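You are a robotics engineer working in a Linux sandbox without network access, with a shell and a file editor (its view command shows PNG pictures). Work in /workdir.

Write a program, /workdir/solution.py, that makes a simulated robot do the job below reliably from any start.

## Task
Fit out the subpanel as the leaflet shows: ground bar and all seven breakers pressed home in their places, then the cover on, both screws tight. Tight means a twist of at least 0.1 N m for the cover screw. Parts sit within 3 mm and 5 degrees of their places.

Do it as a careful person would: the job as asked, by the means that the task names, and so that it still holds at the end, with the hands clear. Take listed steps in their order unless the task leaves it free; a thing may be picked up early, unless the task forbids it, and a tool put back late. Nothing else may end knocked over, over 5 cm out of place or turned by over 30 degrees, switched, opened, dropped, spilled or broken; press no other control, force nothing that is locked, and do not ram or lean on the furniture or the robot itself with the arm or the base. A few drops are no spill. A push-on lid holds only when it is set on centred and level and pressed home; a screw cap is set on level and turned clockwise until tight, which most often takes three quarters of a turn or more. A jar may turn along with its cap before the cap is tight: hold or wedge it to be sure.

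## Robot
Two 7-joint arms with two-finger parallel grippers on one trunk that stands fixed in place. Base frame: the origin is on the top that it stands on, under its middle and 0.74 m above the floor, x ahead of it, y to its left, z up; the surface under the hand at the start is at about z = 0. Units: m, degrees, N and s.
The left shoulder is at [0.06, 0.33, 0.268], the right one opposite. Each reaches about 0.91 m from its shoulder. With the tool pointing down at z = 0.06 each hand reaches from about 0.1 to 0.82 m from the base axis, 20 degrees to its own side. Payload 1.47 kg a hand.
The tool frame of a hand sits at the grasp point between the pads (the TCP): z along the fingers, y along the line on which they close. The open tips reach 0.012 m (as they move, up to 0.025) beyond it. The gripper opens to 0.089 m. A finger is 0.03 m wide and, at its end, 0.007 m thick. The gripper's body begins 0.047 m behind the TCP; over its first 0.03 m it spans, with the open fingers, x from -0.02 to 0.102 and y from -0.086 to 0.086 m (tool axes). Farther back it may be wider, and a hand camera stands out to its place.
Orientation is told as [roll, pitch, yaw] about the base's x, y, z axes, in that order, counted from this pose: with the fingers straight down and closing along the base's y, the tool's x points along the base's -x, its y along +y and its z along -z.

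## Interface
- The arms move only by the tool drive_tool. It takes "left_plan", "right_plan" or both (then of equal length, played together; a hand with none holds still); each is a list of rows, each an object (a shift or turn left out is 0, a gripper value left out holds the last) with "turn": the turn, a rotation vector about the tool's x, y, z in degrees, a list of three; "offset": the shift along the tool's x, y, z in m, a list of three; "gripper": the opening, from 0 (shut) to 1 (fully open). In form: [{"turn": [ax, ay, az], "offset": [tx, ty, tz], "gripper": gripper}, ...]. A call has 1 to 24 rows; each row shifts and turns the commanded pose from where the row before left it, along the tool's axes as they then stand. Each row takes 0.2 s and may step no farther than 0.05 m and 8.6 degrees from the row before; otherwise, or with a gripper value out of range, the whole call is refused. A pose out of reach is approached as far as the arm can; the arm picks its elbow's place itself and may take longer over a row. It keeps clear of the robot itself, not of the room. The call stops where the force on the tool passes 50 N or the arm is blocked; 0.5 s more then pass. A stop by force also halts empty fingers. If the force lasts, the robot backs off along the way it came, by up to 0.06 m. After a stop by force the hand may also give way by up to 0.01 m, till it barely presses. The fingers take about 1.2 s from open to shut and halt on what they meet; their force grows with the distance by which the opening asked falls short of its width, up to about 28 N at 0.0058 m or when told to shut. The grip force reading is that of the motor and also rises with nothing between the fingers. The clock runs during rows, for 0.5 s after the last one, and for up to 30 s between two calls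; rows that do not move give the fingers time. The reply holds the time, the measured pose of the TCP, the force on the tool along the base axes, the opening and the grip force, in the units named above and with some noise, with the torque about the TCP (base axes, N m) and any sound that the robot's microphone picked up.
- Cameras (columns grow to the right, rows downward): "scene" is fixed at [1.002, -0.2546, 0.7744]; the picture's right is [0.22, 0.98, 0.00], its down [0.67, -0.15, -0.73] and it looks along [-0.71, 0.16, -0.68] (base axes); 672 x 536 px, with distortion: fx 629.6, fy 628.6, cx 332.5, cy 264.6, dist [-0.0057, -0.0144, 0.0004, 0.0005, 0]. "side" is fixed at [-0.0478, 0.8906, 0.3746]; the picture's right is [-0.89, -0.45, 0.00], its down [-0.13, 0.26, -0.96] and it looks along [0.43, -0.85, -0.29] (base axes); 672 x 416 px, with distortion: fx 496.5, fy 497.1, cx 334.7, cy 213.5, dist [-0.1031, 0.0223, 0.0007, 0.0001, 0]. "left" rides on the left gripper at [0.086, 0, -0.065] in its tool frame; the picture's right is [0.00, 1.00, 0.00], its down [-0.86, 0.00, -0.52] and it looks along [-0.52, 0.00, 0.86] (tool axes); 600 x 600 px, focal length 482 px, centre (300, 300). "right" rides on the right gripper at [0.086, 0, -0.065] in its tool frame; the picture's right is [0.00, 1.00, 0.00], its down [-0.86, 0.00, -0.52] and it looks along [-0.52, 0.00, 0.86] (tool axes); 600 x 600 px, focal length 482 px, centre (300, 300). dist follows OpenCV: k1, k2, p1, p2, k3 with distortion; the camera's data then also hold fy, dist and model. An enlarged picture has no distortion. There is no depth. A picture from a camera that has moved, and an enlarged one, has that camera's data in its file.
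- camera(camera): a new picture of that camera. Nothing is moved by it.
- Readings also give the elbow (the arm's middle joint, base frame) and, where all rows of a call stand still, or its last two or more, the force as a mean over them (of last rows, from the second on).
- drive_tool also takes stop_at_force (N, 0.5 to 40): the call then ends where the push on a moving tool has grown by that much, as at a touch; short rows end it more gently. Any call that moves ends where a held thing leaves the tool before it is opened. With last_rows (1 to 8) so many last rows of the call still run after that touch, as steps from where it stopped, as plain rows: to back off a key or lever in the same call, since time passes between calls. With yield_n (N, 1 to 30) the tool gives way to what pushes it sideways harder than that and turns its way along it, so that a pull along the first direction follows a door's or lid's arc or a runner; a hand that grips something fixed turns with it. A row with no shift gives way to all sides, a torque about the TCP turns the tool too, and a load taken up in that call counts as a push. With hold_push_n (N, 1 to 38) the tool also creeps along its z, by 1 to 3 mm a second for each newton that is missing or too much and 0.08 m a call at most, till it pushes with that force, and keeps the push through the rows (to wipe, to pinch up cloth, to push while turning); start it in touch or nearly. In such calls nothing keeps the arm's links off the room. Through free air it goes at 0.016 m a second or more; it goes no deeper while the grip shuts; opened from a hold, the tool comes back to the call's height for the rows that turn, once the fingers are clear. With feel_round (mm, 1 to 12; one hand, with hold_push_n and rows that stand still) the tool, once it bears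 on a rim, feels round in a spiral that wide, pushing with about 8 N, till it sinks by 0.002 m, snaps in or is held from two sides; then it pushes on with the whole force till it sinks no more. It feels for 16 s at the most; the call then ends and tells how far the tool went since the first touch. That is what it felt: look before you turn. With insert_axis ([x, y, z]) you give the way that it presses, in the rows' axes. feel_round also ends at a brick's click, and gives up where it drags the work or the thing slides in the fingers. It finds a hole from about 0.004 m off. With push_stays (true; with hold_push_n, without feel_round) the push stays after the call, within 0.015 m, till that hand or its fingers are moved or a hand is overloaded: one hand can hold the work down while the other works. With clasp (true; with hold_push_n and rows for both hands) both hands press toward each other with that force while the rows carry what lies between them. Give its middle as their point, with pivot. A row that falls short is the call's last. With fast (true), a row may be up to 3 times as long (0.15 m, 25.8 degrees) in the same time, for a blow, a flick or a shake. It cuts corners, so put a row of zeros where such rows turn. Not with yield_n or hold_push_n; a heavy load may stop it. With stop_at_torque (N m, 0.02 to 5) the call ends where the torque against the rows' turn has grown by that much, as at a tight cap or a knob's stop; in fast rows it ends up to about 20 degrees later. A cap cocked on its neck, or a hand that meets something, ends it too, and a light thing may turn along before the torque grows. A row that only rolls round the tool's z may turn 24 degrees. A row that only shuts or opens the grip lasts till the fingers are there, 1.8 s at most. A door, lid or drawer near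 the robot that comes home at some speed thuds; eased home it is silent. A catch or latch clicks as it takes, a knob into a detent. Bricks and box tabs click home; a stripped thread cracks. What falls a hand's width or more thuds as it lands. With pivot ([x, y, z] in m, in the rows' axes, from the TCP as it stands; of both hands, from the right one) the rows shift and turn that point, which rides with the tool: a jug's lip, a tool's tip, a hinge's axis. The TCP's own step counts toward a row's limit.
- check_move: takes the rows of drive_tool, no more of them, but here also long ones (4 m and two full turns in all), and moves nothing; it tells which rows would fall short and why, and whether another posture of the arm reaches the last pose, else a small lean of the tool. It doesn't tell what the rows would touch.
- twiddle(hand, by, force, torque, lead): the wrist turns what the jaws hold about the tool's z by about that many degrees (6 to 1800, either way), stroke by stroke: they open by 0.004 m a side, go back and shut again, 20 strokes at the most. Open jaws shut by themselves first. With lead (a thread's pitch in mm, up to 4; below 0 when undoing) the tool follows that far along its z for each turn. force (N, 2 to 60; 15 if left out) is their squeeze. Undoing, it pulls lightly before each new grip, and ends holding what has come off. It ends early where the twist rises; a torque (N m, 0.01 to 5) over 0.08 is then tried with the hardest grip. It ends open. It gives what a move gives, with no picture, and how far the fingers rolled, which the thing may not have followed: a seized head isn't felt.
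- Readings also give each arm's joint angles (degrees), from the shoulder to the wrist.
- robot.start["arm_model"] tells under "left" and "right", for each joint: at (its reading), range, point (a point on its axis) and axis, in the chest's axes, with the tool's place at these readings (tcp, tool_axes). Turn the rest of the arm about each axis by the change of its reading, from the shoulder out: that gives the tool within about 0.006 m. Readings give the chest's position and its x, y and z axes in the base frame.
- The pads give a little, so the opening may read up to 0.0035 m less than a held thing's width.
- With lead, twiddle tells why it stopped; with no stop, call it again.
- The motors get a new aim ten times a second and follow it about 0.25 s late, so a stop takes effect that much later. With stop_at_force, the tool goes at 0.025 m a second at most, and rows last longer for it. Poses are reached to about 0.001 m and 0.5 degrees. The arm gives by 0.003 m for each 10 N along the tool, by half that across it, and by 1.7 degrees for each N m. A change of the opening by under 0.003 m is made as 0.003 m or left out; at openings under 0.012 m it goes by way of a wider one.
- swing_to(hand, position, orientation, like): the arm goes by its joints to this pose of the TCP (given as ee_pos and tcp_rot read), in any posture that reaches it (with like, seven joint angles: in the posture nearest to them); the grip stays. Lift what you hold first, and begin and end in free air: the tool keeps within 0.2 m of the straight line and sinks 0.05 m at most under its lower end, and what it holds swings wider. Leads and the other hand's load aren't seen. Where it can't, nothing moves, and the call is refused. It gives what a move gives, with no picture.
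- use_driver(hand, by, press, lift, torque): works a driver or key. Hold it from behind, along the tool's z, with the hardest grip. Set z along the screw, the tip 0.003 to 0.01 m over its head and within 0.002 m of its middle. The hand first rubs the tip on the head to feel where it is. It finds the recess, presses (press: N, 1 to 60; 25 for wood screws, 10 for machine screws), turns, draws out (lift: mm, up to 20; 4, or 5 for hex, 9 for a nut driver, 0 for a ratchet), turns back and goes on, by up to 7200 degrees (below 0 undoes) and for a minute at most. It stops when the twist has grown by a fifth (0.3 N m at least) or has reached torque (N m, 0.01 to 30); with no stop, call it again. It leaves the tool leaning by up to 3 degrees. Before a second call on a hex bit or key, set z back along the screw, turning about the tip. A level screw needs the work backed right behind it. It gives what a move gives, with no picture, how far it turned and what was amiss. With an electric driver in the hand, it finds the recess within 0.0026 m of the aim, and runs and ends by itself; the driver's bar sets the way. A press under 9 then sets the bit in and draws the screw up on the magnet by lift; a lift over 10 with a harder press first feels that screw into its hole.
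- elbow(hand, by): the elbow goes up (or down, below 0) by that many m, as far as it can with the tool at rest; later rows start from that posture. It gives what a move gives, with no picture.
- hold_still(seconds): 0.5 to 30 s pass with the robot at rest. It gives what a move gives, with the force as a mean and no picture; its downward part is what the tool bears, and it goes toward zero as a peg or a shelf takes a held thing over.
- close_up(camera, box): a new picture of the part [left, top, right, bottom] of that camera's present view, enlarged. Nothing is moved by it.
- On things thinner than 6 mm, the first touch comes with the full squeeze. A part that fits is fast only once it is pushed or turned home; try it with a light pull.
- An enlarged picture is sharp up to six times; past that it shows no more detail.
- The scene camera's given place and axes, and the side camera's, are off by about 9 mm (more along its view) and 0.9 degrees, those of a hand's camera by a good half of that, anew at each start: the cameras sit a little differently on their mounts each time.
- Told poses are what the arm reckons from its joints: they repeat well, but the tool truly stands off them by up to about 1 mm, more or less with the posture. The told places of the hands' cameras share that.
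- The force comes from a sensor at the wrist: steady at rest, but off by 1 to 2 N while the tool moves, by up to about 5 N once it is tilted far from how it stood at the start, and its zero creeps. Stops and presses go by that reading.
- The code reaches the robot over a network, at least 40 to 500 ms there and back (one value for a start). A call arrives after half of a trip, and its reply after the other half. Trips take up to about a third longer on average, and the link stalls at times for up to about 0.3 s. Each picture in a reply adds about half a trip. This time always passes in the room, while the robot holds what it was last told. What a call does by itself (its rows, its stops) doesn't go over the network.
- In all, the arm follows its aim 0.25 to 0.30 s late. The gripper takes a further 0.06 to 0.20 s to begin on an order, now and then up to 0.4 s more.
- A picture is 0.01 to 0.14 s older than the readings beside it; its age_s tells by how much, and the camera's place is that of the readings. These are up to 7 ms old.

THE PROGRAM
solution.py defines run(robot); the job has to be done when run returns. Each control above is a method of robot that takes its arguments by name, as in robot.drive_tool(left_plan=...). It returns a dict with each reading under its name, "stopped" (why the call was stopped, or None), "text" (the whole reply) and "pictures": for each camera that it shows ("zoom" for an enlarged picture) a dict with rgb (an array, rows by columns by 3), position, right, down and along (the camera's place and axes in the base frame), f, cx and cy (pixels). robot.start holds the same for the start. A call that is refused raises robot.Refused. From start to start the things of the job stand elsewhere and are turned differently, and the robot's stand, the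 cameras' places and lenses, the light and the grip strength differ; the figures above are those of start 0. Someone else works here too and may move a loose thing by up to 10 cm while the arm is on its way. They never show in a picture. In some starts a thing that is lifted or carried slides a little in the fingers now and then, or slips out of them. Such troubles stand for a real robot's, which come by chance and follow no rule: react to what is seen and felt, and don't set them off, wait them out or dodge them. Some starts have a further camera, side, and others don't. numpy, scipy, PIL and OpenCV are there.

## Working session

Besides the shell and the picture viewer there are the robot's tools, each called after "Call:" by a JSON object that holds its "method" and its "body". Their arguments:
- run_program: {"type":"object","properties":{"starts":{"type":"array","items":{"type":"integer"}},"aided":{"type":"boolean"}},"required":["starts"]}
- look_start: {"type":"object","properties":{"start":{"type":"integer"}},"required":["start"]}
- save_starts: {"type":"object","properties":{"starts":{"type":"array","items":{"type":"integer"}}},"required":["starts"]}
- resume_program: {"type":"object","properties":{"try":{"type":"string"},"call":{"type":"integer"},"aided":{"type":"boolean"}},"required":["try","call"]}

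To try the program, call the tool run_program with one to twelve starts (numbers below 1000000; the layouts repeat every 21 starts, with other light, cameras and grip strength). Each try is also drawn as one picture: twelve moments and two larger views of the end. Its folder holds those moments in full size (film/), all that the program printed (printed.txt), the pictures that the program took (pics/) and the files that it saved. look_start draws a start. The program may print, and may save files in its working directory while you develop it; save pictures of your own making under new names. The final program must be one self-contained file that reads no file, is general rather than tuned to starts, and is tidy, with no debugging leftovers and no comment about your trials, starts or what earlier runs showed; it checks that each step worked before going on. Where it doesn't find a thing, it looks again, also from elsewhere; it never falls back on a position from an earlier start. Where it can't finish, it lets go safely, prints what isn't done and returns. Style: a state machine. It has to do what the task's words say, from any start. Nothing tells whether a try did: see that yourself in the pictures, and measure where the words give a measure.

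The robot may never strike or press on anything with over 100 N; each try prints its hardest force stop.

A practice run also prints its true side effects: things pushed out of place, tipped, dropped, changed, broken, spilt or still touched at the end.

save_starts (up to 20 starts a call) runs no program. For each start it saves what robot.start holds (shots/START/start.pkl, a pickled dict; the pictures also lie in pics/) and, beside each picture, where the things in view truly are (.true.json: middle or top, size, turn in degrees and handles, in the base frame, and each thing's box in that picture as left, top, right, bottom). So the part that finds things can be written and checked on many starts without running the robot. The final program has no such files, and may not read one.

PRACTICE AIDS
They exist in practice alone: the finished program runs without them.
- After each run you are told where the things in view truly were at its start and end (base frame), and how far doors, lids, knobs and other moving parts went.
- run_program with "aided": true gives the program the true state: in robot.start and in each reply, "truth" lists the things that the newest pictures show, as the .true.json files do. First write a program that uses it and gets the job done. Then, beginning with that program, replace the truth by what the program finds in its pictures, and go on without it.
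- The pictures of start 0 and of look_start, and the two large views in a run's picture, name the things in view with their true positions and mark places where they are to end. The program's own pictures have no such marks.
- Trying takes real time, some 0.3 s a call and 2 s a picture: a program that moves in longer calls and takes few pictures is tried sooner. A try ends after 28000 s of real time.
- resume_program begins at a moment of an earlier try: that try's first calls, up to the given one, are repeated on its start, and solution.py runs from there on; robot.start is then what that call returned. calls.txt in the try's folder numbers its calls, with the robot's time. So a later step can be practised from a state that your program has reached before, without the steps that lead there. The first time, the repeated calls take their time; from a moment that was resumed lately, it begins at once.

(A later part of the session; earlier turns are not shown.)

```bash
cd /workdir/dev/src; cat 60_job.py
```

```text
# ------------------------------------------------------------------------------------------------
# The job, as a state machine
# ------------------------------------------------------------------------------------------------

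class Step(NamedTuple):
    kind: str
    place: str
    seat: np.ndarray        # in the panel's frame
    clear: float = 0.018    # the height above the seat at which the part touches nothing yet
    yaws: tuple = (0,)      # the turns in which it fits
    entry: np.ndarray = np.eye(4)       # how it is offered to the seat, if not straight


def slot(number):
    return shift(0, 0.098 - (number - 1) * SLOT_PITCH, 0.012)


PIN_HEIGHT, BAR_LEAN = 0.008, 16
STEPS = [Step("bar", "on its holder", shift(-0.062, 0, 0.030), 0.01, (0, 180), shift(z=PIN_HEIGHT) @ turn("y", BAR_LEAN)),
         Step("red", "in slots 1 and 2", slot(1.5)),
         *(Step(colour, f"in slot {number}", slot(number))
           for number, colour in enumerate(("yellow", "yellow", "blue", "green", "yellow", "blue"), 3)),
         Step("cover", "on the box", shift(z=RIM_HEIGHT), 0.03),
         *(Step("screw", f"in the {corner} corner", shift(x, y, 0.04), 0.028, tuple(range(0, 360, 45)))
           for corner, (x, y) in zip(("near", "far"), BOSSES))]

LEAST_SHARE = {"cover": 0.5, "screw": 0.62, "bar": 0.65}       # of a thing's edges that a close view has to show
STANDS_OUT = 0.006      # by how much a screw stands above its seat before it is turned
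SCREW_LENGTH = 0.02
ASIDE = [(0, 0), (0, 0), (0.8, 0), (-0.8, 0), (0, 0.8), (0, -0.8), (1.6, 0), (-1.6, 0),
         (1, 1), (-1, -1), (1, -1), (-1, 1), (2.4, 0), (-2.4, 0)]      # mm along the tool's x and y
HOLES = np.c_[BOSSES, (0, 0)]
STANDING = spread(1.5, 1.5, 1, 0.15, 0.15, 0.3)


class Job:
    """Each state is a method that does one step, checks it and gives the next state.

    find_panel -> survey -> calibrate -> choose
    choose -> (search) -> inspect -> pick -> regrip ... -> carry -> seat_... -> check -> choose
    choose -> tighten -> ... -> finish

    A Setback in any state leads to recover, and too many of them in a row to give_up.
    """

    def __init__(self, robot):
        self.link = Link(robot)
        self.hands = [Worker(self.link, "left"), Worker(self.link, "right")]
        self.world = World([hand.arm.shoulder for hand in self.hands])
        for hand, partner in zip(self.hands, self.hands[::-1]):
            hand.world, hand.partner = self.world, partner
        self.fitters = []           # the hands that reach the panel
        self.steps = list(STEPS)
        self.untightened = []
        self.resume = self.find_panel
        self.setbacks = self.handovers = self.touch_ups = 0
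        self.due = 0                # the count of snaps at which the present part is home
        self.overview = self.target = self.clutter = self.handling = self.seating = self.last_seen = None
        self.let_go_at = self.correction = None
        self.missed, self.mistaken = [], []

    def run(self):
        state = self.find_panel
        while state:
            try:
                state = state()
            except Setback as setback:
                print(f"Setback: {setback}.")
                self.setbacks += 1
                state = self.recover if self.setbacks <= 14 else self.give_up

    @property
    def step(self):
        return self.steps[0]

    @property
    def holder(self):
        return next((hand for hand in self.hands if hand.load), None)

    def view(self, target, away, hands, **options):
        """Bring one of these hands' cameras to a view of the target, from farther off if need be."""
        hand = go_and_see(hands, target, away, **options) or go_and_see(hands, target, away + 0.1, **options)
        if not hand:
            raise Setback("there is no place to look from")
        return hand

    # ---- Getting to know the bench

    def find_panel(self):
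        shots = []
        for y in (0.2, -0.2, 0.55, -0.55):
            hand = go_and_see([self.hands[y < 0]], (0.33 + 0.01 * (self.setbacks % 5), y, 0), 0.45)
            if not hand:
                continue
            shots.append(hand.look())
            for panel in search("panel", shots, np.array([(0.1, -0.75), (0.62, 0.75)]), self.world.blockers()):
                if go_and_see([hand], panel.middle * (1, 1, 0), 0.45):
                    area = panel.middle[:2] + [[-0.04], [0.04]]
                    self.world.panel = next(iter(search("panel", [hand.look()], area, self.world.blockers())), None)
                if self.world.panel:
                    away = {hand: np.linalg.norm((panel.middle - hand.arm.shoulder)[:2]) for hand in self.hands}
                    self.fitters = [hand for hand in self.hands if away[hand] < max(0.66, min(away.values()) + MM)]
                    self.resume = self.survey
                    return self.survey
        raise Setback("the panel is not in sight")

    def survey(self):
        world = self.world
        self.overview = self.overview or Survey(world, self.fitters, world.panel.middle + (0.15, 0, 0))
        behind = world.panel.middle[:2] + np.array([(0.09, -0.15), (0.32, 0.15)])
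        while self.overview.extend():
            world.leaflet = None
            found = search("leaflet", self.overview.shots, behind, world.blockers())
            world.leaflet = found[0] if found else None
        if world.leaflet is None:
            self.overview = None
            raise Setback("the leaflet is not in sight")
        self.resume = self.calibrate
        return self.calibrate

    def calibrate(self):
        world, panels = self.world, []
        for hand in self.fitters:
            hand.mount = CAMERA_MOUNT.copy()
            shots = views_of_panel(hand)
            T, share = calibrate(hand, world.panel.T, shots, world.blockers(without=world.panel))
            if len(shots) < 3 or share < 0.6:
                raise Setback(f"the {hand.name} camera could not be set by the panel")
            panels.append(T)
        world.panel.T = between(panels[0], panels[-1], 0.5)
        for kind in ("cover", *BREAKERS, "bar", "block", "screw"):
            self.take_stock(kind, self.overview.shots, world.work_area())
        self.resume = self.choose
        return self.choose

    def take_stock(self, kind, shots, area):
        """Add the things of this kind that the pictures show, as far as some are missing."""
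        missing = max(sum(step.kind == kind for step in self.steps), kind == "block") - len(self.world.all_of(kind))
        if missing > 0:
            masked = [(T, SHAPES["screw"].boxes) for T in self.mistaken if kind == "screw"]
            self.world.loose += search(kind, shots, area, self.world.blockers() + masked, missing)

    def refresh(self, shot, close_up):
        """Bring what is known of the target and of its neighbours up to date."""
        world, gone, near = self.world, [], self.target.middle
        for thing in [thing for thing in world.loose if thing.kind in HOLDS]:
            others, seen = world.blockers(without=thing), close_up if thing is self.target else shot
            corners = apply(thing.T, corners_of(thing.shape.bounds))
            in_view = shot.sees(corners, Solids(others)).mean() > 0.7
            if thing is self.target or (in_view and np.linalg.norm(thing.middle - near) < 0.14):
                T, share = best_fit(thing.shape, thing.shape.lookalikes(thing.T), [seen], others)
                if share > LEAST_SHARE.get(thing.kind, 0.6):
                    thing.T = T
                    thing.settle([seen], others)
                elif thing is self.target or thing.kind != "screw":
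                    gone.append(thing)
        for thing in gone:
            world.loose.remove(thing)
        for thing in gone:
            self.take_stock(thing.kind, [shot], thing.middle[:2] + [[-0.14], [0.14]])
            self.last_seen = thing.middle

    # ---- Getting hold of a part

    def choose(self):
        if not self.steps:
            return self.tighten if self.untightened else self.finish
        things = self.world.all_of(self.step.kind)
        if not things:
            return self.search
        self.handling = Handling(self.step, self.hands, self.fitters)
        costs = [min((plan.cost for plan in self.pick_plans(thing, [])), default=np.inf) for thing in things]
        self.target, self.handovers = things[int(np.argmin(costs))], 0
        return self.inspect

    def pick_plans(self, thing, clutter):
        """The ways to pick the thing up; those like one that has failed come last."""
        plans = [plan for hand in self.fitters for plan in ways_to_pick(hand, thing, clutter, self.handling)]
        return [plan._replace(cost=plan.cost + 1.5 * sum(distance(T, thing.T @ plan.grasp.G) < 0.012
                                                         and angle_between(T, thing.T @ plan.grasp.G) < 12
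                                                         for T in self.missed)) for plan in plans]

    def search(self):
        kind = self.step.kind
        survey = Survey(self.world, self.fitters, self.last_seen)
        while survey.extend():
            self.take_stock(kind, survey.shots[-1:], self.world.work_area())
            if self.world.all_of(kind):
                return self.choose
        self.mistaken = []
        raise Setback(f"no {NAMES.get(kind, kind)} is in sight")

    def inspect(self):
        thing = self.target
        away = {"cover": 0.36, "screw": 0.2}.get(thing.kind, 0.23)
        hand = self.view(thing.middle, away, self.fitters)
        shot = hand.look()
        self.refresh(shot, hand.look_at(thing) if thing.kind == "screw" else shot)
        if thing not in self.world.loose:
            if thing.kind == "screw":
                self.mistaken.append(thing.T)
            raise Setback(f"the {thing.name} is not where it was seen")
        self.clutter = clutter_near(thing.middle, shot, self.world.blockers())
        return self.pick

    def pick(self):
        thing, world = self.target, self.world
        _, hand, grasp, posture, _ = cheapest(self.pick_plans(thing, self.clutter), f"pick up the {thing.name}")
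        self.missed.append(thing.T @ grasp.G)
        hand.grip(grasp.opening)
        hand.travel(posture)
        T, share = fit(thing.shape, thing.T, [hand.look_at(thing)], others=world.blockers(without=thing))
        if share < 0.45 or distance(T, thing.T) > 5 * MM or angle_between(T, thing.T) > 8:
            raise Setback(f"the {thing.name} does not lie as it did")
        thing.T = T
        hand.close_in(raised(T @ grasp.G, HOVER), T @ grasp.G)
        hand.close_on(thing, grasp)
        world.loose.remove(thing)
        self.last_seen = thing.middle
        hand.way_out = raised(hand.tool, HOVER + 0.02)
        hand.back_out()
        return self.regrip

    def regrip(self):
        """Pass the part from hand to hand until it is held as it has to be fitted."""
        giver, taker = self.holder, self.holder.partner
        thing = giver.load
        if giver in self.fitters:
            giver.measure_grasp()
            if self.handling.holds.is_final(giver.grasp) and ways_to_seat(giver, self.step, [giver.grasp]):
                return self.carry
        grasps, _ = self.handling.onward(giver, giver.grasp)
        if not grasps or self.handovers > 6:
            return self.set_down
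        self.handovers += 1
        posture, plan = plan_meeting(giver, taker, grasps)
        grasp, planned = plan.grasp, giver.grasp.G
        taker.grip(grasp.opening)
        giver.travel(posture)
        taker.travel(plan.posture, meeting=True)
        for viewer in (giver, taker):
            if viewer in self.fitters:
                giver.measure_grasp(viewer)
        if angle_between(planned, giver.grasp.G) > 15 or not beside(giver.grasp, [grasp], 1 * MM):
            return self.regrip
        taker.close_in(giver.held @ grasp.G @ shift(z=-HOVER), giver.held @ grasp.G)
        taker.close_on(thing, grasp)
        taker.way_out, giver.way_out = None, giver.tool @ shift(z=-HOVER)
        giver.let_go()
        return self.regrip

    def set_down(self):
        """Lay the load down in the open, where it can be picked up in a better way."""
        hand = self.holder
        thing = hand.load
        for target, posture in places_to_set_down(hand)[:6]:
            hand.travel(posture)
            place = apply(target @ inverse(hand.grasp.G), thing.shape.middle)
            litter = clutter_near(place, hand.look(), self.world.blockers() + [(hand.held, thing.shape.boxes)])
            if Solids([(np.eye(4), litter)]).gap_to_points(place) > thing.shape.radius + 0.025:
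                hand.way_out = raised(target, HOVER + 0.02)
                hand.feel(raised(target, 4 * MM))
                hand.feel(raised(target, -1 * MM), 2.0, 1 * MM)
                self.world.loose.append(hand.let_go())
                thing.T, self.last_seen = thing.shape.settled(thing.T), place
                return self.choose
        raise Setback(f"there is no room to set the {thing.name} down")

    # ---- Fitting a part

    def panel_in(self, shots, thing):
        """The panel's pose as these pictures show it. Errors of arm and camera are then the same for the thing."""
        panel = self.world.panel
        return fit(panel.shape, panel.T, shots, STANDING, radii=NEAR, others=[thing.solid])[0]

    def aim(self):
        """Look at the load and at its seat. Gives the tool's pose that seats it."""
        hand = self.seating.hand
        thing, shot = hand.load, hand.measure_grasp()
        if not self.handling.holds.is_final(hand.grasp):
            raise Setback(f"the {thing.name} has shifted in the {hand.name} hand")
        panel = self.world.panel.T if thing.kind == "cover" else self.panel_in([shot], thing)     # the cover hides it
        return panel @ self.seating.seat @ hand.grasp.G

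    def carry(self):
        """Bring the part right above its seat."""
        hand, step = self.holder, self.step
        self.seating = cheapest(ways_to_seat(hand, step, [hand.grasp]), f"reach the place of the {hand.load.name}")
        self.due = self.link.snaps + 1
        hand.travel(self.seating.posture)
        target = self.aim()
        hand.close_in(raised(target, APPROACH), raised(target, step.clear))
        return {"bar": self.seat_bar, "cover": self.seat_cover, "screw": self.seat_screw}.get(step.kind, self.seat_breaker)

    def thread(self, target, start, end, force, slack):
        """Feel the part into its seat, from `start` to `end` (mm from the seat, in the panel's axes).

        After a touch it is offered a little aside, most of all along the camera's view, where its place is least sure.
        """
        hand = self.seating.hand
        for aside in ASIDE:
            over, down = (shift(*(self.world.panel.T[:3, :3] @ way + target[:3, :2] @ aside * (1, 1, 0)) * MM) @ target
                          for way in (start, end))
            hand.adjust(over)
            if hand.feel(down, force, 1.5 * MM) < slack * MM:
                return
            if not hand.still_holds():
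                break
        raise Setback(f"the {hand.load.name} does not go in")

    def release(self):
        """Let the part go at its seat. From here on, a setback leads to the check."""
        hand = self.seating.hand
        self.resume = self.check_cover if self.step.kind == "cover" else self.check
        self.let_go_at = hand.tool
        hand.let_go()
        return self.resume

    def seat_breaker(self):
        self.thread(self.aim(), (0, 0, 17), (0, 0, 0), 5.0, 4.5)
        self.seating.hand.press(self.due)
        return self.release()

    def seat_bar(self):
        """Thread it onto its pins, leaning away from the wall, and let it slide down."""
        hand, up = self.seating.hand, turn("y", BAR_LEAN / 2)[:3, 2]
        target = self.aim()
        self.thread(target, 3 * up, -4.5 * up, 5.0, 3)
        if angle_between(self.aim(), target) > 2:
            raise Setback("the ground bar has caught on a pin")
        hand.grasp = hand.grasp._replace(play=4 * MM)
        return self.release()

    def seat_screw(self):
        """Stand it in its hole. How far it is from the camera is first felt on the cover beside the hole."""
        hand, target = self.seating.hand, self.aim()
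        inward = self.world.panel.T[:3, 0] * -np.sign(self.step.seat[0, 3])
        touching = shift(*0.01 * inward) @ raised(target, SCREW_LENGTH)
        hand.adjust(raised(touching, 6 * MM), 1 * MM)
        hand.feel(raised(touching, -7 * MM), 3.0, 1 * MM)
        early = hand.tool[2, 3] - touching[2, 3]
        ray = hand.held[:3, 3] - (hand.tool @ hand.mount)[:3, 3]
        hand.adjust(raised(hand.tool, 2 * MM), 2 * MM)
        if abs(early) > 5.5 * MM:
            raise Setback("the screw is not held as it seems")
        self.thread(shift(*ray * early / ray[2]) @ target, (0, 0, 22), (0, 0, 9), 3.0, 5)
        return self.release()

    def seat_cover(self):
        target = self.aim()
        self.thread(target, (0, 0, 20), (0, 0, -1), 7.0, 4.5)
        self.seating.hand.steady(shift(z=self.seating.hand.tool[2, 3] - target[2, 3]) @ target, HOLES, 0.5 * MM)
        return self.release()

    def check_cover(self):
        """See whether its holes lie over the bores. If they are a little off, it is shifted on the rim."""
        thing, world = self.target, self.world
        seat = world.panel.T @ self.step.seat
        holes = apply(seat, HOLES)
        hand = self.view(seat[:3, 3], 0.34, [self.seating.hand], wanted=holes)
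        thing.T, share = fit(thing.shape, seat, [hand.look()], radii=(16, *WIDE), others=[world.panel.solid])
        if share < 0.5 or hole_error(thing.T, seat) > 4 * MM:
            return self.fetch_again(share)
        shots = [hand.look(hole, 0.05) for hole in holes]
        thing.T = fit(thing.shape, thing.T, shots, radii=NEAR)[0]
        seat = self.panel_in(shots, thing) @ self.step.seat
        if hole_error(thing.T, seat) > (0.8 + 0.1 * self.touch_ups) * MM:
            self.correction = seat @ inverse(thing.T)
            return self.shift_cover
        return self.tick_off(self.step.seat @ inverse(seat) @ thing.T)

    def shift_cover(self):
        """Take the cover by its knob just as it was let go, and move it over."""
        _, hand, grasp, posture, _ = self.seating
        self.touch_ups += 1
        hand.grip(grasp.opening)
        hand.travel(posture)
        hand.close_in(raised(self.let_go_at, APPROACH), self.let_go_at)
        off = (inverse(self.let_go_at) @ hand.tool)[:3, 3] * (1, 0, 1)      # across the knob, the fingers centre it
        end = self.correction @ self.let_go_at @ shift(*off)
        hand.close_on(self.target, grasp)
        hand.adjust(end, 2 * MM)
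        hand.steady(end, HOLES, 0.45 * MM)
        return self.release()

    def press_home(self):
        """Press a part that lies on its seat with the shut fingers, clear of wall and toggle."""
        hand, step = self.seating.hand, self.step
        top = self.world.panel.T @ step.seat @ (shift(0.006, 0, 0.0175) if step.kind == "bar" else shift(0.014, 0, 0.060))
        targets = np.array([raised(top, tip_reach(0)) @ turn("z", way) @ DOWN for way in (0, 180)])
        postures, costs = hand.postures(raised(targets, APPROACH), hand.room(floor=0), targets)
        target = targets[costs.argmin()]
        self.touch_ups += 1
        hand.grip(0)
        hand.travel(postures[costs.argmin()])
        hand.close_in(raised(target, APPROACH), raised(target, 0.012))
        if hand.feel(raised(target, -1 * MM), 4.0, 1.5 * MM) > 6 * MM:
            raise Setback(f"the {self.target.name} is not down on its seat")
        hand.press(self.due)
        hand.back_out()
        return self.check

    def check(self):
        """Look whether the part sits where it should. If not, it is pressed home or picked up again."""
        hand, thing, step, world = self.seating.hand, self.target, self.step, self.world
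        thing.T = raised(world.panel.T @ step.seat, STANDS_OUT * (step.kind == "screw"))
        hand.grip(0.05)
        if step.kind == "bar":
            self.view(thing.middle, 0.22, [hand])
        shot = hand.look_at(thing)
        panel = self.panel_in([shot], thing)
        seat = panel @ inverse(world.panel.T) @ thing.T
        thing.T, share = fit(thing.shape, seat, [shot], spread(3, 3, 2, 2, 2, 3), others=[(panel, world.panel.shape.boxes)])
        off = np.linalg.norm(thing.middle - apply(seat, thing.shape.middle))
        if share < 0.4 or off > 3 * MM or tilt_of(inverse(seat) @ thing.T) > (8 if step.kind == "screw" else 4):
            return self.fetch_again(share)
        if step.kind != "screw" and self.link.snaps < self.due and self.touch_ups < 2:
            return self.press_home
        return self.tick_off(step.seat)

    def fetch_again(self, share):
        """The part has missed its seat. If it was made out in the picture, it is picked up from there."""
        thing = self.target
        self.world.loose += [thing] * (share > 0.5)
        self.resume, self.last_seen = self.choose, thing.middle
        raise Setback(f"the {thing.name} does not sit {self.step.place}")

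    def tick_off(self, T):
        """The part is fitted, at this pose in the panel."""
        step, panel = self.steps.pop(0), self.world.panel
        if step.kind == "screw":
            self.untightened.append(step)
        else:
            panel.shape = panel.shape.joined(self.target.shape, T)
        print(f"The {self.target.name} is {step.place}.")
        self.resume, self.setbacks, self.touch_ups, self.missed, self.last_seen = self.choose, 0, 0, [], None
        return self.choose

    def tighten(self):
        step, world = self.untightened[0], self.world
        head = world.panel.T @ step.seat @ shift(z=21.2 * MM + tip_reach(10.5 * MM))
        targets = np.array([head @ turn("z", yaw) @ DOWN for yaw in range(0, 360, 30)])
        plans = []
        for hand in self.fitters:
            postures, costs = hand.postures(raised(targets, HOVER), hand.room(floor=0), targets)
            plans += [Plan(cost + q[6] ** 2, hand, None, q, target) for cost, target, q in zip(costs, targets, postures)]
        _, hand, _, posture, target = cheapest(plans, "reach the screw")
        hand.grip(0.024)
        hand.travel(posture)
        screw = Thing("screw", raised(world.panel.T @ step.seat, STANDS_OUT))
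        target = self.panel_in([hand.look_at(screw)], screw) @ inverse(world.panel.T) @ target
        hand.close_in(raised(target, HOVER), target)
        for _ in range(3):
            reply = hand.link.call("twiddle", hand=hand.name, by=1800, force=15, torque=0.15, lead=0.02)
            if reply["stopped"]:
                break
        hand.grip(0.024)
        hand.back_out()
        hand.look_at(screw)
        if not reply["stopped"] or "torque asked" not in reply["stopped"]:
            raise Setback(f"the screw {step.place} has not come tight")
        print(f"The screw {step.place} is tight.")
        self.untightened.pop(0)
        self.setbacks = 0
        return self.choose

    # ---- Ending, and what to do after a setback

    def finish(self):
        for hand in self.hands:
            hand.park()
        print("The subpanel is fitted out.")

    def recover(self):
        """Get the hands out of close quarters, and find out what they still hold."""
        for hand in self.hands:
            if hand.load and not hand.still_holds():
                self.last_seen = hand.held[:3, 3]
                hand.load = hand.grasp = None
        if all(hand.load for hand in self.hands):
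            next(hand for hand in self.hands if hand.way_out is not None).let_go()
        for hand in self.hands:
            hand.back_out()
        return self.regrip if self.holder else self.resume

    def give_up(self):
        for step in self.steps:
            print(f"Not done: the {NAMES.get(step.kind, step.kind)} {step.place}.")
        for step in self.untightened:
            print(f"Not done: tightening the screw {step.place}.")


def hole_error(T, seat):
    return np.abs(apply(inverse(seat) @ T, HOLES) - HOLES)[:, :2].max()


def run(robot):
    Job(robot).run()
```

```bash
cd /workdir/dev; cat trace.py build.sh lg.sh ed.py mv.py tv.py cr.py snap.py fake.py lib.py | head -330
```

```text
# ======================= dev tracing =======================
import pickle,time,os,traceback,sys,warnings
warnings.simplefilter('ignore')
np.set_printoptions(suppress=True,linewidth=200,precision=1)
_LOG=open('log.txt','w'); _J={}; _N=[0]; _SHOTS=[]; _print=print
def pstr(T): return f"{T[:3,3]*1000} r{Rotation.from_matrix(T[:3,:3]).as_euler('xyz',degrees=True)}"
def log(*a): _print(*a,file=_LOG,flush=True)
def print(*a):
    log('>>',*a)
    if str(a[0]).startswith(('Not done','The subpanel')): _print(*a)
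_call=Link.call
def call(self,control,**a):
    _N[0]+=1
    try: r=_call(self,control,**a)
    except Setback as e: log('   REFUSED',_N[0],control,{k:np.round(v,3).tolist() if k!='hand' else v for k,v in a.items() if 'plan' not in k},str(e)[:200],self.readings['left_joint angles'],self.readings['right_joint angles']); raise
    extra=[l for l in r['text'].split('\n') if l and not l.startswith(('left_','right_','chest','time_s','left joints','right joints','stops so far'))]
    if control not in('camera','close_up') and (extra or r.get('stopped')):
        h=a.get('hand') or ('left' if 'left_plan' in a else 'right')
        log(f'   [{_N[0]}]',control,h,{k:v for k,v in a.items() if 'plan' not in k and k not in('hand','position','orientation','like')},extra,'F',r.get(h+'_wrist_force'),'z',r.get(h+'_ee_pos',[0]*3)[2],'o',r.get(h+'_opening'))
    if 'truth' in r and control=='camera': _J.setdefault('all',[]).extend(dict(t,call=_N[0]) for t in r['truth'])
    return r
Link.call=call
_look=Hand.look
def look(self,*a,**k):
    s=_look(self,*a,**k); s.no=len(_SHOTS); s.call=_N[0]
    _SHOTS.append(dict(call=_N[0],f=s.focal,cx=s.centre[0],cy=s.centre[1],tool=s.tool,opening=self.opening,robot=(s.robot.axes,s.robot.centre,s.robot.half),hand=self.name,mount=self.mount.copy(),zoom=bool(a))); return s
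Hand.look=look
_fit=fit; _FITS=[]
def fit(shape,T,shots,*a,**k):
    T2,sh=_fit(shape,T,shots,*a,**k); who=sys._getframe(1).f_code.co_name
    if who=='best_fit': who=sys._getframe(2).f_code.co_name
    if who=='<listcomp>' and sys._getframe(3).f_code.co_name=='refresh': who='refresh'
    if who not in('<listcomp>','<genexpr>','calibrate','search','find_breakers'):
        kind=next((n for n,s in SHAPES.items() if s is shape),'panel+'); m=shape.middle
        log(f'   fit {who} {kind} pic{shots[0].call} share {sh:.2f} d{(apply(T2,m)-apply(T,m))*1000} a{angle_between(T,T2):.1f}')
        _FITS.append((shots[0].call,kind,T,T2,who))
    return T2,sh
_cal=calibrate
def calibrate(hand,*a,**k):
    P,sh=_cal(hand,*a,**k); log('   calib',hand.name,pstr(P),round(sh,2),pstr(inverse(CAMERA_MOUNT)@hand.mount)); return P,sh
def _wrap(cls,name,text):
    f=getattr(cls,name)
    def g(self,*a,**k):
        r=f(self,*a,**k); log('  ',name,text(self,r,*a)); return r
    setattr(cls,name,g)
_wrap(Worker,'feel',lambda s,r,*a:f"{s.name} left {(a[0]-s.tool)[:3,3]*1000} a{angle_between(a[0],s.tool):.1f} F{s.reading('wrist_force')}")
_wrap(Hand,'line',lambda s,r,*a:f"{s.name} left {(a[0]-s.tool)[:3,3]*1000} a{angle_between(a[0],s.tool):.1f}")
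_wrap(Worker,'press',lambda s,r,*a:f"{s.link.snaps} z{s.tool[2,3]*1000:.1f} F{s.reading('wrist_force')}")
_wrap(Worker,'close_on',lambda s,r,t,g:f"{s.name} {t.kind} {s.opening*1000:.1f}/{g.width*1000:.1f} at {s.tool[:3,3]*1000} lean {tilt_of(s.tool@DOWN):.0f} G {pstr(g.G)} F{s.reading('wrist_force')}")
_wrap(Worker,'locate_load',lambda s,r,*a:f"{s.name} by {a[0].hand.name} d{(apply(inverse(s.tool)@r,s.load.shape.middle)-apply(inverse(s.grasp.G),s.load.shape.middle))*1000} a{angle_between(r,s.held):.1f} trust {s.load.trust:.1f}")
_wrap(Job,'take_stock',lambda s,r,k,*a:f"{k} {[(t.middle*1000).round().tolist()+[round(float(t.trust),1)] for t in s.world.all_of(k)]}")
_sw=Hand.swing
def swing(self,q):
    _sw(self,q)
    if np.abs(self.q-q).max()>.45: log('   swing off',self.name,np.degrees(q).round(),np.degrees(self.q-q).round())
Hand.swing=swing
_he=hole_error
def hole_error(T,s):
    r=_he(T,s); log('   hole_error',(apply(T,HOLES)-apply(s,HOLES))[:,:2].ravel()*1000); return r
def _snapshot(job):
    return dict(steps=len(job.steps),untightened=[next(i for i,t in enumerate(STEPS) if t is s) for s in job.untightened],
      panel=job.world.panel and (job.world.panel.T,job.world.panel.shape.boxes,job.world.panel.shape.marks),leaflet=job.world.leaflet and job.world.leaflet.T,
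      loose=[(t.kind,t.T,t.trust,t is job.target) for t in job.world.loose],fitters=[h.name for h in job.fitters],seating=job.seating and (job.seating.hand.name,tuple(job.seating.grasp),job.seating.posture,job.seating.seat),let_go_at=job.let_go_at,correction=job.correction,last_seen=job.last_seen,due=job.due-job.link.snaps,
      target=job.target and (job.target.kind,job.target.T,job.target.trust),clutter=job.clutter,readings={k:v for k,v in job.hands[0].link.readings.items() if k not in('pictures','truth')},
      hands=[(h.mount,h.load and (h.load.kind,h.load.T,h.load.trust),h.grasp and tuple(h.grasp),h.holding_at,h.way_out,None) for h in job.hands])
def _restore(job,d):
    def th(k,T,tr): t=Thing(k,T); t.trust=tr; return t
    W=job.world; job.steps=STEPS[len(STEPS)-d['steps']:]; job.untightened=[STEPS[i] for i in d['untightened']]
    W.panel=Thing('panel',d['panel'][0]); W.panel.shape=Shape(d['panel'][1],[d['panel'][2]]); W.leaflet=Thing('leaflet',d['leaflet'])
    job.target=d['target'] and th(*d['target']); job.clutter=d['clutter']; job.let_go_at=d.get('let_go_at'); job.correction=d.get('correction'); job.last_seen=d.get('last_seen'); job.due=d.get('due',1)
    W.loose=[job.target if tg else th(k,T,tr) for k,T,tr,tg in d['loose']]
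    job.fitters=[h for h in job.hands if h.name in d['fitters']]
    st=d.get('seating'); job.seating=st and Plan(0,next(h for h in job.hands if h.name==st[0]),Grasp(*st[1]),st[2],st[3])
    if job.steps: job.handling=Handling(job.step,job.hands,job.fitters)
    for h,(m,l,g,at,wo,aim) in zip(job.hands,d['hands']):
        h.mount=m; h.load=l and job.target; h.grasp=g and Grasp(*g); h.holding_at=at; h.way_out=wo
    job.resume=job.choose
_SNAP={}
def _state(name):
    f=getattr(Job,name)
    def g(self):
        log(f"{name} call {_N[0]} t {self.hands[0].link.readings['time_s']:.0f} cpu {time.process_time():.0f}")
        _SNAP[_N[0]]=(name,_snapshot(self)); pickle.dump(_SNAP,open('snap.pkl','wb')); pickle.dump((_SHOTS,_FITS,_J.get('truth')),open('trace.pkl','wb'))
        if DEV.get('stop') and DEV['stop'](self,name): raise KeyboardInterrupt
        if self.setbacks>DEV.get('setbacks',99): raise KeyboardInterrupt
        return f(self)
    setattr(Job,name,g)
for _n in 'find_panel survey calibrate choose search inspect pick regrip set_down carry seat_breaker seat_bar press_home seat_cover seat_screw check check_cover shift_cover tighten finish recover give_up'.split()+[n for n in vars(Job) if n.startswith('state_')]:
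    if hasattr(Job,_n): _state(_n)
def dropper(job,k,count=4):
    rng=np.random.default_rng(k+int(os.getcwd().split('start')[-1])); regrip=job.regrip; drops=[]
    def state():
        if len(STEPS)-len(job.steps)<k: return regrip()
        h=job.holder; th=h.load; W=job.world; cov=W.all_of('cover'); oncover=bool(cov) and len(drops)%3==2
        base=cov[0].T if oncover else W.panel.T
        for _ in range(200):
            place=apply(base,(rng.uniform(-.06,.06),rng.uniform(-.11,.11),0))*(1,1,0)+(0,0,rng.uniform(.15,.26))
            T=turn('z',rng.uniform(0,360))@turn('y',rng.uniform(0,30 if th.kind=='cover' else 80))@turn('z',rng.uniform(0,360))@DOWN
            T=shift(*place-apply(T@inverse(h.grasp.G),th.shape.middle))@T; room=h.room(); q,c=h.postures([T],room)
            if c[0]<3 and h.hand_gap(T[None],room)[0]>.025: break
        else: raise KeyboardInterrupt
        h.travel(q[0]); h.load=h.grasp=None; h.grip(OPEN); h.rest(1.5); first=_N[0]; centre=base[:3,3]*(1,1,0)+(0,0,.02); calls=[]; seen={}
        def see(target,away,**o):
            v=go_and_see(job.fitters,target,away,**o)
            if v: calls.append(v.look().call)
        see(centre,.4)
        for y in (0,90,180,270): see(centre,.33,slants=(28,20,36),yaws=(y,y+25,y-25))
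        name={'red':'red double breaker','cover':'steel cover','screw':'cover screw'}.get(th.kind,th.name)
        far=list(calls); known=[t.middle for t in W.loose]+[d['truth'] for d in drops if d['truth'] is not None]+[apply(W.panel.T@s.seat,SHAPES[s.kind].middle) for s in STEPS[:k]]
        return_truth=[np.array(t['centre']) for t in _J.get('all',[]) if t['name']==name and t['call']>first and min([np.linalg.norm(np.array(t['centre'])-m) for m in known]+[1])>.008]
        truth=min(return_truth,key=lambda p:np.linalg.norm(p-place),default=None)
        if truth is not None:
            for y in (0,120,240): see(truth,.36 if th.kind=='cover' else .22,slants=(22,10,31,0),yaws=(y,y+30,y-30))
        drops.append(dict(kind=th.kind,place=place,truth=truth,far=far,near=calls[len(far):],oncover=oncover,snap=max(_SNAP))); log('>> drop',drops[-1]); pickle.dump(drops,open('drops.pkl','wb'))
        job.steps.pop(0); job.missed=[]; job.setbacks=0
        if len(drops)>=count or not job.steps or th.kind=='cover': raise KeyboardInterrupt
        return job.choose
    job.regrip=state
def run(robot):
    if DEV.get('resume'):
        d,c=DEV['resume']; robot.start.update({k:v for k,v in pickle.load(open(f'/workdir/runs/{d}/start.pkl','rb')).items() if k not in robot.start or k=='pictures'})
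    pickle.dump(dict(robot.start),open('start.pkl','wb'))
    job=Job(robot)
    if DEV.get('resume'):
        name,snap=pickle.load(open(f'/workdir/runs/{d}/snap.pkl','rb'))[c]; _restore(job,snap); _N[0]=c
        job.find_panel=getattr(job,DEV.get('state',name))
    if DEV.get('hook'): DEV['hook'](job)
    n=int(os.getcwd().split('start')[-1].split('_')[0])
    if n in DEV.get('drop',{}): dropper(job,DEV['drop'][n])
    try: job.run()
    except KeyboardInterrupt: _print('dev stop')
    except Exception: log(traceback.format_exc()); raise
    finally: pickle.dump((_SHOTS,_FITS,_J.get('truth')),open('trace.pkl','wb'))
#!/bin/bash
# build.sh            -> final file;  build.sh "dict(...)" -> traced dev file
cd /workdir/dev
cat src/*.py > ../solution.py
if [ -n "$1" ]; then echo "DEV=$1" >> ../solution.py; cat trace.py >> ../solution.py; fi
python -m pyflakes ../solution.py 2>/dev/null; python -c "import ast;ast.parse(open('/workdir/solution.py').read())"
#!/bin/bash
# lg.sh run [from-regex] : compact log
sed -n "/${2:-^choose}/,\$p" /workdir/runs/$1/log.txt | grep -v "fit locate_load\|fit refresh\|^   line\|^recover\|^choose\|^inspect" | sed 's/the commanded pose.*//; s/the force on the tool changed by as much as was asked/force/; s/drive_tool//; s/ cpu .*//' | cut -c1-190
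import glob
def sub(a,b,count=1):
    """replace text in whichever source part holds it"""
    hits=[f for f in sorted(glob.glob('/workdir/dev/src/*.py'))+['/workdir/dev/trace.py'] if a in open(f).read()]
    assert hits,('not found',a[:70])
    n=sum(open(f).read().count(a) for f in hits); assert count is None or n==count,(n,a[:70])
    for f in hits: s=open(f).read(); open(f,'w').write(s.replace(a,b))
def block(start,end,new):
    """replace from start up to (not including) end"""
    hits=[f for f in sorted(glob.glob('/workdir/dev/src/*.py')) if start in open(f).read()]; assert len(hits)==1,(hits,start)
    s=open(hits[0]).read(); assert s.count(start)==1,start; i=s.index(start); j=s.index(end,i+len(start)) if end else len(s); open(hits[0],'w').write(s[:i]+new+s[j:])
"""mv.py run:call[:k] ... pictures with the k-th (default best) fit"""
from tv import *
ims=[]; labs=[]
for a in sys.argv[1:]:
    run,c,*k=a.split(':'); run=glob.glob(f'/workdir/runs/{run}*' if '_' not in run else f'/workdir/runs/{run}')[0].split('/')[-1]
    get,S,F=traced(run); s,fs=get(int(c)); fs=[f for f in fs if f[1] in SHAPES and f[1]!='panel']
    sel=[] if k==['raw'] or not fs else [fs[int(k[0]) if k else -1]]
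    im=overlay(s,[(SHAPES[f[1]],f[3]) for f in sel],900/s.size[0],0.6); ims.append(im); labs.append(a)
n=len(ims); cols=min(n,3) if n<=6 else 4; sheet(ims,cols=cols,size={1:900,2:750,3:560,4:420}[cols],items=labs)
"""tv.py run call [call..] : traced pictures with their fits"""
from lib import *
def traced(run):
    d=f'/workdir/runs/{run}'; S,F,tr=pickle.load(open(d+'/trace.pkl','rb')); out={}
    files=sorted(glob.glob(d+'/pics/*.png'),key=lambda f:int(os.path.basename(f).split('_')[0]))[-len(S):]
    def get(c):
        p=next(s for s in S if s['call']==c); h=FakeHand(p['hand']); h.mount=p['mount']
        f=files[[s['call'] for s in S].index(c)]; R=(p['tool']@CAMERA_MOUNT)[:3,:3]
        s=Shot(dict(p,rgb=cv2.imread(f)[:,:,::-1].copy(),right=R[:,0],down=R[:,1],along=R[:,2]),h,p['tool'][:3,3],p['opening']); s.robot.axes,s.robot.centre,s.robot.half=p['robot']; s.opening=p['opening']
        return s,[f for f in F if f[0]==c]
    return get,S,F
if __name__=='__main__':
    get,S,F=traced(sys.argv[1]); ims=[]; cs=[int(a) for a in sys.argv[2:] if a.isdigit()]; full='full' in sys.argv
    for c in cs:
        s,fs=get(c); fs={f[1]:f for f in fs[::-1]}.values()
        sc=1200/s.size[0]; im=overlay(s,[] if 'raw' in sys.argv else [(SHAPES.get(k,SHAPES['panel']),T2) for _,k,T,T2,w in fs],sc,0.7)
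        main=[f for f in fs if f[1]!='panel+' and f[1]!='panel']
        if main and not full:
            u=s.project(apply(main[0][3],corners_of(SHAPES[main[0][1]].bounds)))*sc; m=(u.min(0)+u.max(0))/2; r=int(min(max(np.ptp(u,axis=0).max()*.62,150),600)); m=np.clip(m,r,1200-r).astype(int); im=im[m[1]-r:m[1]+r,m[0]-r:m[0]+r]
        ims.append(im)
    n=len(cs); cols=min(n,3) if n<=6 else 4; sheet(ims,cols=cols,size={1:900,2:750,3:600,4:450}[cols],items=cs)
"""cr.py run:call[:k] ... crops round each fitted (non-panel) thing, raw above, overlay below"""
from tv import *
top=[];bot=[]
for a in sys.argv[1:]:
    run,c,*k=a.split(':'); get,S,F=traced(run); s,fs=get(int(c)); fs=[f for f in fs if not f[1].startswith('panel')]
    f=fs[int(k[0]) if k else -1]; sh=SHAPES[f[1]]
    u=s.project(apply(f[3],corners_of(sh.bounds))); m=(u.min(0)+u.max(0))/2; r=max(np.ptp(u,axis=0).max()*.8,20); N=300; sc=N/2/r
    M=np.array([[sc,0,N/2-sc*(m[0]-.5)-.5],[0,sc,N/2-sc*(m[1]-.5)-.5]])
    im=cv2.warpAffine((255*(s.rgb[:,:,::-1]/255.)**.7).astype(np.uint8),M,(N,N),flags=cv2.INTER_CUBIC); o=im.copy()
    for T,col in ((f[2],(255,255,0)),(f[3],(255,0,255))):
        X=apply(T,sh.marks_from(apply(inverse(T),s.camera[:3,3]))[:,:3]); ok=s.sees(X,Solids([(T,sh.boxes)]),0)
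        for p in s.project(X[ok]): cv2.circle(o,tuple((((p-m)*sc+N/2-.5)*16).astype(int).tolist()),16,col,-1,cv2.LINE_AA,4)
    cv2.putText(im,a.split('start')[-1],(3,14),0,.45,(0,255,255),1,cv2.LINE_AA); top.append(im); bot.append(o)
rows=[]
for i in range(0,len(top),6):
    for L in (top,bot):
        r=L[i:i+6]; rows.append(np.hstack(r+[np.zeros_like(r[0])]*(min(6,len(top))-len(r))))
cv2.imwrite('../v/a.png',np.vstack(rows))
from tv import *
class FakeRobot:
    class Refused(Exception): pass
    def __init__(s,start): s.start=start
def job_at(run,c=None):
    d=f'/workdir/runs/{run}'; SN=pickle.load(open(d+'/snap.pkl','rb')); c=max(SN) if c is None else c
    job=Job(FakeRobot(pickle.load(open(d+'/start.pkl','rb'))))
    src=open('/workdir/dev/trace.py').read(); ns=dict(globals()); exec(src[src.index('def _restore'):src.index('_SNAP={}')],ns); ns['_restore'](job,SN[c][1])
    if 'readings' in SN[c][1]: job.hands[0].link.readings=SN[c][1]['readings']
    return job
from v6 import *
class FakeRobot:
    class Refused(Exception): pass
    def __init__(s,start): s.start=start
def rig(n):
    S,X,sv,W,area=setup(n); link=Link(FakeRobot(X['start'])); L=Mover(link,'left'); R=Mover(link,'right'); L.world=R.world=W; L.partner=R; R.partner=L
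    hands=[h for h in(L,R) if np.linalg.norm(W.panel.middle[:2]-h.arm.shoulder[:2])<.66]
    first={}
    for t in X['truth'].values():
        if t['name']=='steel cover': W.loose.append(Thing('cover',SHAPES['cover'].resting('+z',*t['centre'][:2],t['yaw']+90)))
        if t['name']=='screw block': W.loose.append(Thing('block',SHAPES['block'].resting('+z',*t['centre'][:2],90)))
    close={}
    for s,(tag,tg) in zip(S,X['tags']):
        k={v:k for k,v in KN.items()}.get(tag) or {'ground bar':'bar','cover screw':'screw'}.get(tag)
        if k:
            f=search(k,[s],np.array(tg[:2])+[[-.04],[.04]],W.blockers())
            if f: W.loose+=f; close[f[0]]=s
            else: print(n,'not found',tag,tg)
    for t in truths(X,'cover screw'):
        if not any(th.kind=='screw' and np.linalg.norm(th.middle-t['centre'])<.01 for th in W.loose):
            W.loose+=search('screw',sv,np.array(t['centre'][:2])+[[-.02],[.02]],W.blockers())
    return S,X,W,L,R,hands,close
"""dev loader: execs the source parts into one namespace"""
import glob,os,sys,pickle
sys.path.insert(0,'/workdir/dev')
for _f in sorted(glob.glob('/workdir/dev/src/*.py')):
    exec(compile(open(_f).read(),_f,'exec'))
from mont import mont
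LEAFLET_LEAN=29.8
np.set_printoptions(suppress=True,linewidth=200,precision=2)
class FakeHand:
    def __init__(s,name): s.name=name; s.mount=CAMERA_MOUNT.copy()
def overlay(shot,items,scale=1.5,gamma=0.8,crop=None):
    im=cv2.resize((255*(shot.rgb[:,:,::-1]/255.)**gamma).astype(np.uint8),None,fx=scale,fy=scale,interpolation=cv2.INTER_CUBIC)
    for k,(shape,T) in enumerate(items):
        X=apply(T,shape.marks_from(apply(inverse(T),shot.camera[:3,3]))[:,:3]); ok=shot.sees(X,Solids([(T,shape.boxes)]),0)
        for u in shot.project(X[ok]): cv2.circle(im,tuple((u*scale*16-8).astype(int).tolist()),18,[(255,0,255),(255,255,0),(0,0,255)][k%3],-1,cv2.LINE_AA,4)
    return im
def wire(im,shot,T,boxes,scale=1.5,col=(0,255,0)):
    for b in boxes:
        u=shot.project(apply(T,corners_of(b)))*scale
        for i,j in itertools.combinations(range(8),2):
            if i^j in(1,2,4): cv2.line(im,tuple(u[i].astype(int).tolist()),tuple(u[j].astype(int).tolist()),col,1,cv2.LINE_AA)
    return im
def pstr(T): return f"{T[:3,3]*1000} rpy{Rotation.from_matrix(T[:3,:3]).as_euler('xyz',degrees=True)}"
def view_pose(target,dist,yaw,tilt=0):
    C=shift(*target)@turn('z',yaw)@turn('y',31.05-tilt)@DOWN@pose(CAMERA_MOUNT[:3,:3])@shift(z=-dist)
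    return C@inverse(CAMERA_MOUNT)
def best_q(h,T):
    out=[]
    for sw in(0,.5,-.5,1,-1,1.5,-1.5):
        q,ok=h.arm.solve(T[None],h.arm.seeds(T[None],sw))
        if ok[0]: out.append((h.arm.strain(q)[0]+0.02*np.abs(q[0]-h.q).sum(),q[0]))
    c,q=min(out,key=lambda a:a[0],default=(np.inf,None)); return q if np.isfinite(c) else None
def go(h,T):
    q=best_q(h,T)
    if q is None: print('NO POSTURE',pstr(T)); return False
    try: s=h.swing(q)
    except Setback as e: print(e); return False
    if s or np.abs(h.q-q).max()>0.3: print(h.name,'go',s,'dq',np.degrees(h.q-q),'q',np.degrees(h.q).round(0))
    return True
def brief(h,r,tag=''):
    extra=[l for l in r['text'].split('\n') if not l.startswith(('left_','right_','chest','time_s','left joints','right joints'))]
    print(tag,'t',r.get('time_s'),pstr(h.tool@DOWN),'F',h.reading('wrist_force'),'M',h.reading('torque'),'open',h.opening,h.reading('gripper_force'),extra)
SHOTS=[]
_look=Hand.look
def _l(self,*a,**k):
    s=_look(self,*a,**k); SHOTS.append(dict(rgb=s.rgb,f=s.focal,cx=s.centre[0],cy=s.centre[1],tool=s.tool,opening=self.opening,robot=(s.robot.axes,s.robot.centre,s.robot.half),hand=self.name,mount=self.mount.copy(),t=self.link.readings['time_s'])); return s
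Hand.look=_l
def save_shots(): pickle.dump(SHOTS,open('shots.pkl','wb'))
def load_shots(d,last_mount=True):
    P=pickle.load(open(d+'/shots.pkl','rb')); H={h:FakeHand(h) for h in('left','right')}; out=[]
    for p in P:
        if last_mount: H[p['hand']].mount=p['mount']
        R=(p['tool']@CAMERA_MOUNT)[:3,:3]
        out.append(Shot(dict(p,right=R[:,0],down=R[:,1],along=R[:,2]),H[p['hand']],p['tool'][:3,3],p['opening']))
        if 'robot' in p: out[-1].robot.axes,out[-1].robot.centre,out[-1].robot.half=p['robot']
    return out

def calib_views(h,P,az):
    shots=[]
    for tg,d,yaw,tilt in [((0,0,0),.40,180,0),((0,-.07,0),.36,200,-10),((-.015,.06,0),.34,180,25),((0,0,0),.36,90,-5),((0,0,0),.34,-100,35)]:
        if go(h,view_pose(apply(P,tg),d,yaw+az,tilt)): shots.append(h.look())
    P,sh=calibrate(h,P,shots); print(pstr(P),sh,pstr(inverse(CAMERA_MOUNT)@h.mount)); return P
def best_fit_dev(shape,cands,shots,**k):
    T,sh=max((fit(shape,T,shots,**k) for T in cands),key=lambda a:a[1]); print('fit',pstr(T),round(sh,2)); return T
def first_go(h,Ts):
    c=[(h.arm.strain(q[None])[0],i) for i,q in enumerate(best_q(h,T) for T in Ts) if q is not None]
    i=min(c)[1]; go(h,Ts[i]); return i
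def sheet(S,out='/workdir/v/a.png',cols=4,size=400,items=None):
    ims=[cv2.resize(s.rgb[:,:,::-1] if hasattr(s,'rgb') else s,(size,size),interpolation=cv2.INTER_AREA) for s in S]
    ims=[np.ascontiguousarray(im) for im in ims]
    for k,im in enumerate(ims): cv2.putText(im,str(k if items is None else items[k]),(4,16),0,.5,(0,255,255),1,cv2.LINE_AA)
    while len(ims)%cols: ims.append(np.zeros_like(ims[0]))
    cv2.imwrite(out,np.vstack([np.hstack(ims[i:i+cols]) for i in range(0,len(ims),cols)]))

_swing=Hand.swing
def _sw(self,q):
    q0=self.q
    try: r=_swing(self,q)
    except Setback:
        path=np.linspace(q0,q,13); pts=self.arm.layout(path)[0][:,:3,3]
        print('REFUSED',self.name,np.degrees(q0).round(),'->',np.degrees(q).round(),'from',pts[0],'to',pts[-1],'bow',np.linalg.norm(pts-np.linspace(pts[0],pts[-1],13),axis=1).max().round(2),'zmin',pts[:,2].min().round(3)); raise
    if np.abs(self.q-q).max()>.45: print('swing',self.name,np.degrees(q-q0).round(),'off',np.degrees(self.q-q).round())
    return r
Hand.swing=_sw
```

```bash
cd /workdir; dev/lg.sh 026_start4 | tail -70; ls runs/026_start4 shots | head -60
```

```text
   fit check_cover cover pic579 share 0.80 d[-0.1  0.6  0. ] a0.5
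   hole_error [ 0.8  1.2 -1.1  0.1]
   fit check_cover cover pic580 share 1.00 d[-0.2  0.3 -0. ] a0.1
   fit panel_in panel+ pic580 share 0.44 d[-0.1  0.1 -0. ] a0.0
   hole_error [ 0.5  1.3 -1.   0.5]
shift_cover call 581 t 1000
   feel left left [ 0.  -0.5  0.6] a0.4 F[-0.1  0.3 -0.4]
   close_on left cover 13.9/13.5 at [390.1 440.9  90.8] lean 1 G [44.9 -0.3 33.4] r[179.3   0.  -89.9] F[-0.4  0.6 -0.5]
check_cover call 591 t 1018
   fit check_cover cover pic593 share 0.82 d[ 0.2 -0.1  0. ] a0.1
   hole_error [ 0.5  0.1 -0.1 -0.3]
   fit check_cover cover pic594 share 0.94 d[-0.2  0.1 -0. ] a0.1
   fit panel_in panel+ pic594 share 0.44 d[-0.1  0.2 -0. ] a0.0
   hole_error [ 0.2 -0.2  0.1 -0.2]
>> The cover is on the box.
   take_stock screw [[474.0, 602.0, 4.0, 0.0], [417.0, 722.0, 4.0, 0.0]]
>> Setback: the screw is not where it was seen.
   take_stock screw [[474.0, 602.0, 4.0, 0.0]]
>> Setback: the screw is not where it was seen.
   take_stock screw [[474.0, 602.0, 4.0, 0.0]]
>> Setback: the screw is not where it was seen.
pick call 607 t 1032
   fit pick screw pic611 share 0.66 d[-1.  -0.1  0. ] a0.5
   feel left left [-0.5  0.   0.4] a0.4 F[ 0.   0.1 -0.3]
   close_on left screw 10.4/10.5 at [464.6 583.6  25.9] lean 0 G [-18.6   0.   35.5] r[180.   81.3 180. ] F[ 0.   0.3 -0.3]
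regrip call 616 t 1049
   locate_load left by left d[ 0.8 -0.4 -0.4] a0.9 trust 0.0
   locate_load left by left d[-0.1  0.4  0.2] a1.6 trust 0.0
   feel right left [-0.1  0.2  0.6] a0.2 F[0.4 0.3 1.1]
   close_on right screw 4.8/5.2 at [313.1 114.  141.2] lean 45 G [  0.    0.  -14.7] r[0. 0. 0.] F[-0.2  0.4  1.1]
regrip call 629 t 1072
   locate_load right by left d[ 0. -0. -0.] a0.0 trust 0.0
   feel left left [ 0.2 -0.   0.5] a0.3 F[-1.2  0.   0.4]
   close_on left screw 10.4/10.5 at [324.   89.1 259. ] lean 104 G [ 0.  0. 40.] r[180.   0.   0.] F[-1.5 -0.1  2.3]
regrip call 638 t 1088
   locate_load left by left d[ 0.4 -0.3  0.7] a0.3 trust 0.0
carry call 639 t 1088
   locate_load left by left d[-0.  -0.1 -0. ] a0.9 trust 0.0
   fit panel_in panel+ pic642 share 0.69 d[ 0.2  0.2 -1.2] a0.1
   feel left left [-0.2 -0.1 -0. ] a0.3 F[0.3 0.6 0.1]
seat_screw call 645 t 1098
   locate_load left by left d[-0.2  0.4  0.3] a1.1 trust 0.0
   fit panel_in panel+ pic646 share 0.64 d[-0.2 -0.4 -0.9] a0.2
   [648]  left {'stop_at_force': 3.0} ["stopped in row 9 (left hand): force; 
   feel left left [-0.  -0.2 -6.6] a0.1 F[0.  0.3 0.4]
   [652]  left {'stop_at_force': 3.0} ["stopped in row 6 (left hand): force; 
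   feel left left [-0.7 -0.1 -8.1] a0.4 F[0.3 0.4 0. ]
   feel left left [0.1 0.1 0.3] a0.1 F[-0.2  0.3  0.1]
check call 657 t 1114
   fit panel_in panel+ pic659 share 0.72 d[ 0.2  0.1 -0.5] a0.1
   fit check screw pic659 share 0.64 d[-0.1  0.   0.5] a1.3
>> The screw is in the near corner.
search call 659 t 1116
   take_stock screw []
   take_stock screw [[157.0, 274.0, 4.0, 0.0]]
   take_stock screw [[170.0, 369.0, 4.0, 0.0]]
>> Setback: the screw is not where it was seen.
   take_stock screw [[171.0, 342.0, 4.0, 0.0]]
>> Setback: the screw is not where it was seen.
   take_stock screw [[168.0, 336.0, 4.0, 0.0]]
>> Setback: the screw is not where it was seen.
pick call 676 t 1138
   REFUSED 679 swing_to {'hand': 'left', 'position': [0.169, 0.335, 0.09], 'orientation': [-0.0, 30.0, 56.156], 'like': [9.896, -59.184, -52.948, 175.531, -24.175, 78.447, -127.315]} swing_t
   REFUSED 682 swing_to {'hand': 'left', 'position': [0.169, 0.335, 0.09], 'orientation': [-0.0, 30.0, 56.156], 'like': [9.896, -59.184, -52.948, 175.531, -24.175, 78.447, -127.315]} swing_t
   REFUSED 684 swing_to {'hand': 'left', 'position': [0.169, 0.335, 0.09], 'orientation': [-0.0, 30.0, 56.156], 'like': [9.896, -59.184, -52.948, 175.531, -24.175, 78.447, -127.315]} swing_t
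   REFUSED 686 swing_to {'hand': 'left', 'position': [0.169, 0.335, 0.09], 'orientation': [-0.0, 30.0, 56.156], 'like': [9.896, -59.184, -52.948, 175.531, -24.175, 78.447, -127.315]} swing_t
   REFUSED 688 swing_to {'hand': 'left', 'position': [0.169, 0.335, 0.09], 'orientation': [-0.0, 30.0, 56.156], 'like': [9.896, -59.184, -52.948, 175.531, -24.175, 78.447, -127.315]} swing_t
>> Setback: the left arm finds no free way.
   take_stock screw []
>> Setback: the screw is not where it was seen.
runs/026_start4:
calls.txt
film
film.png
log.txt
pics
printed.txt
snap.pkl
solution.py
start.pkl
trace.pkl

shots:
0
1
10
11
12
13
14
15
16
17
18
19
2
20
21
22
3
4
42
5
6
7
8
9
```

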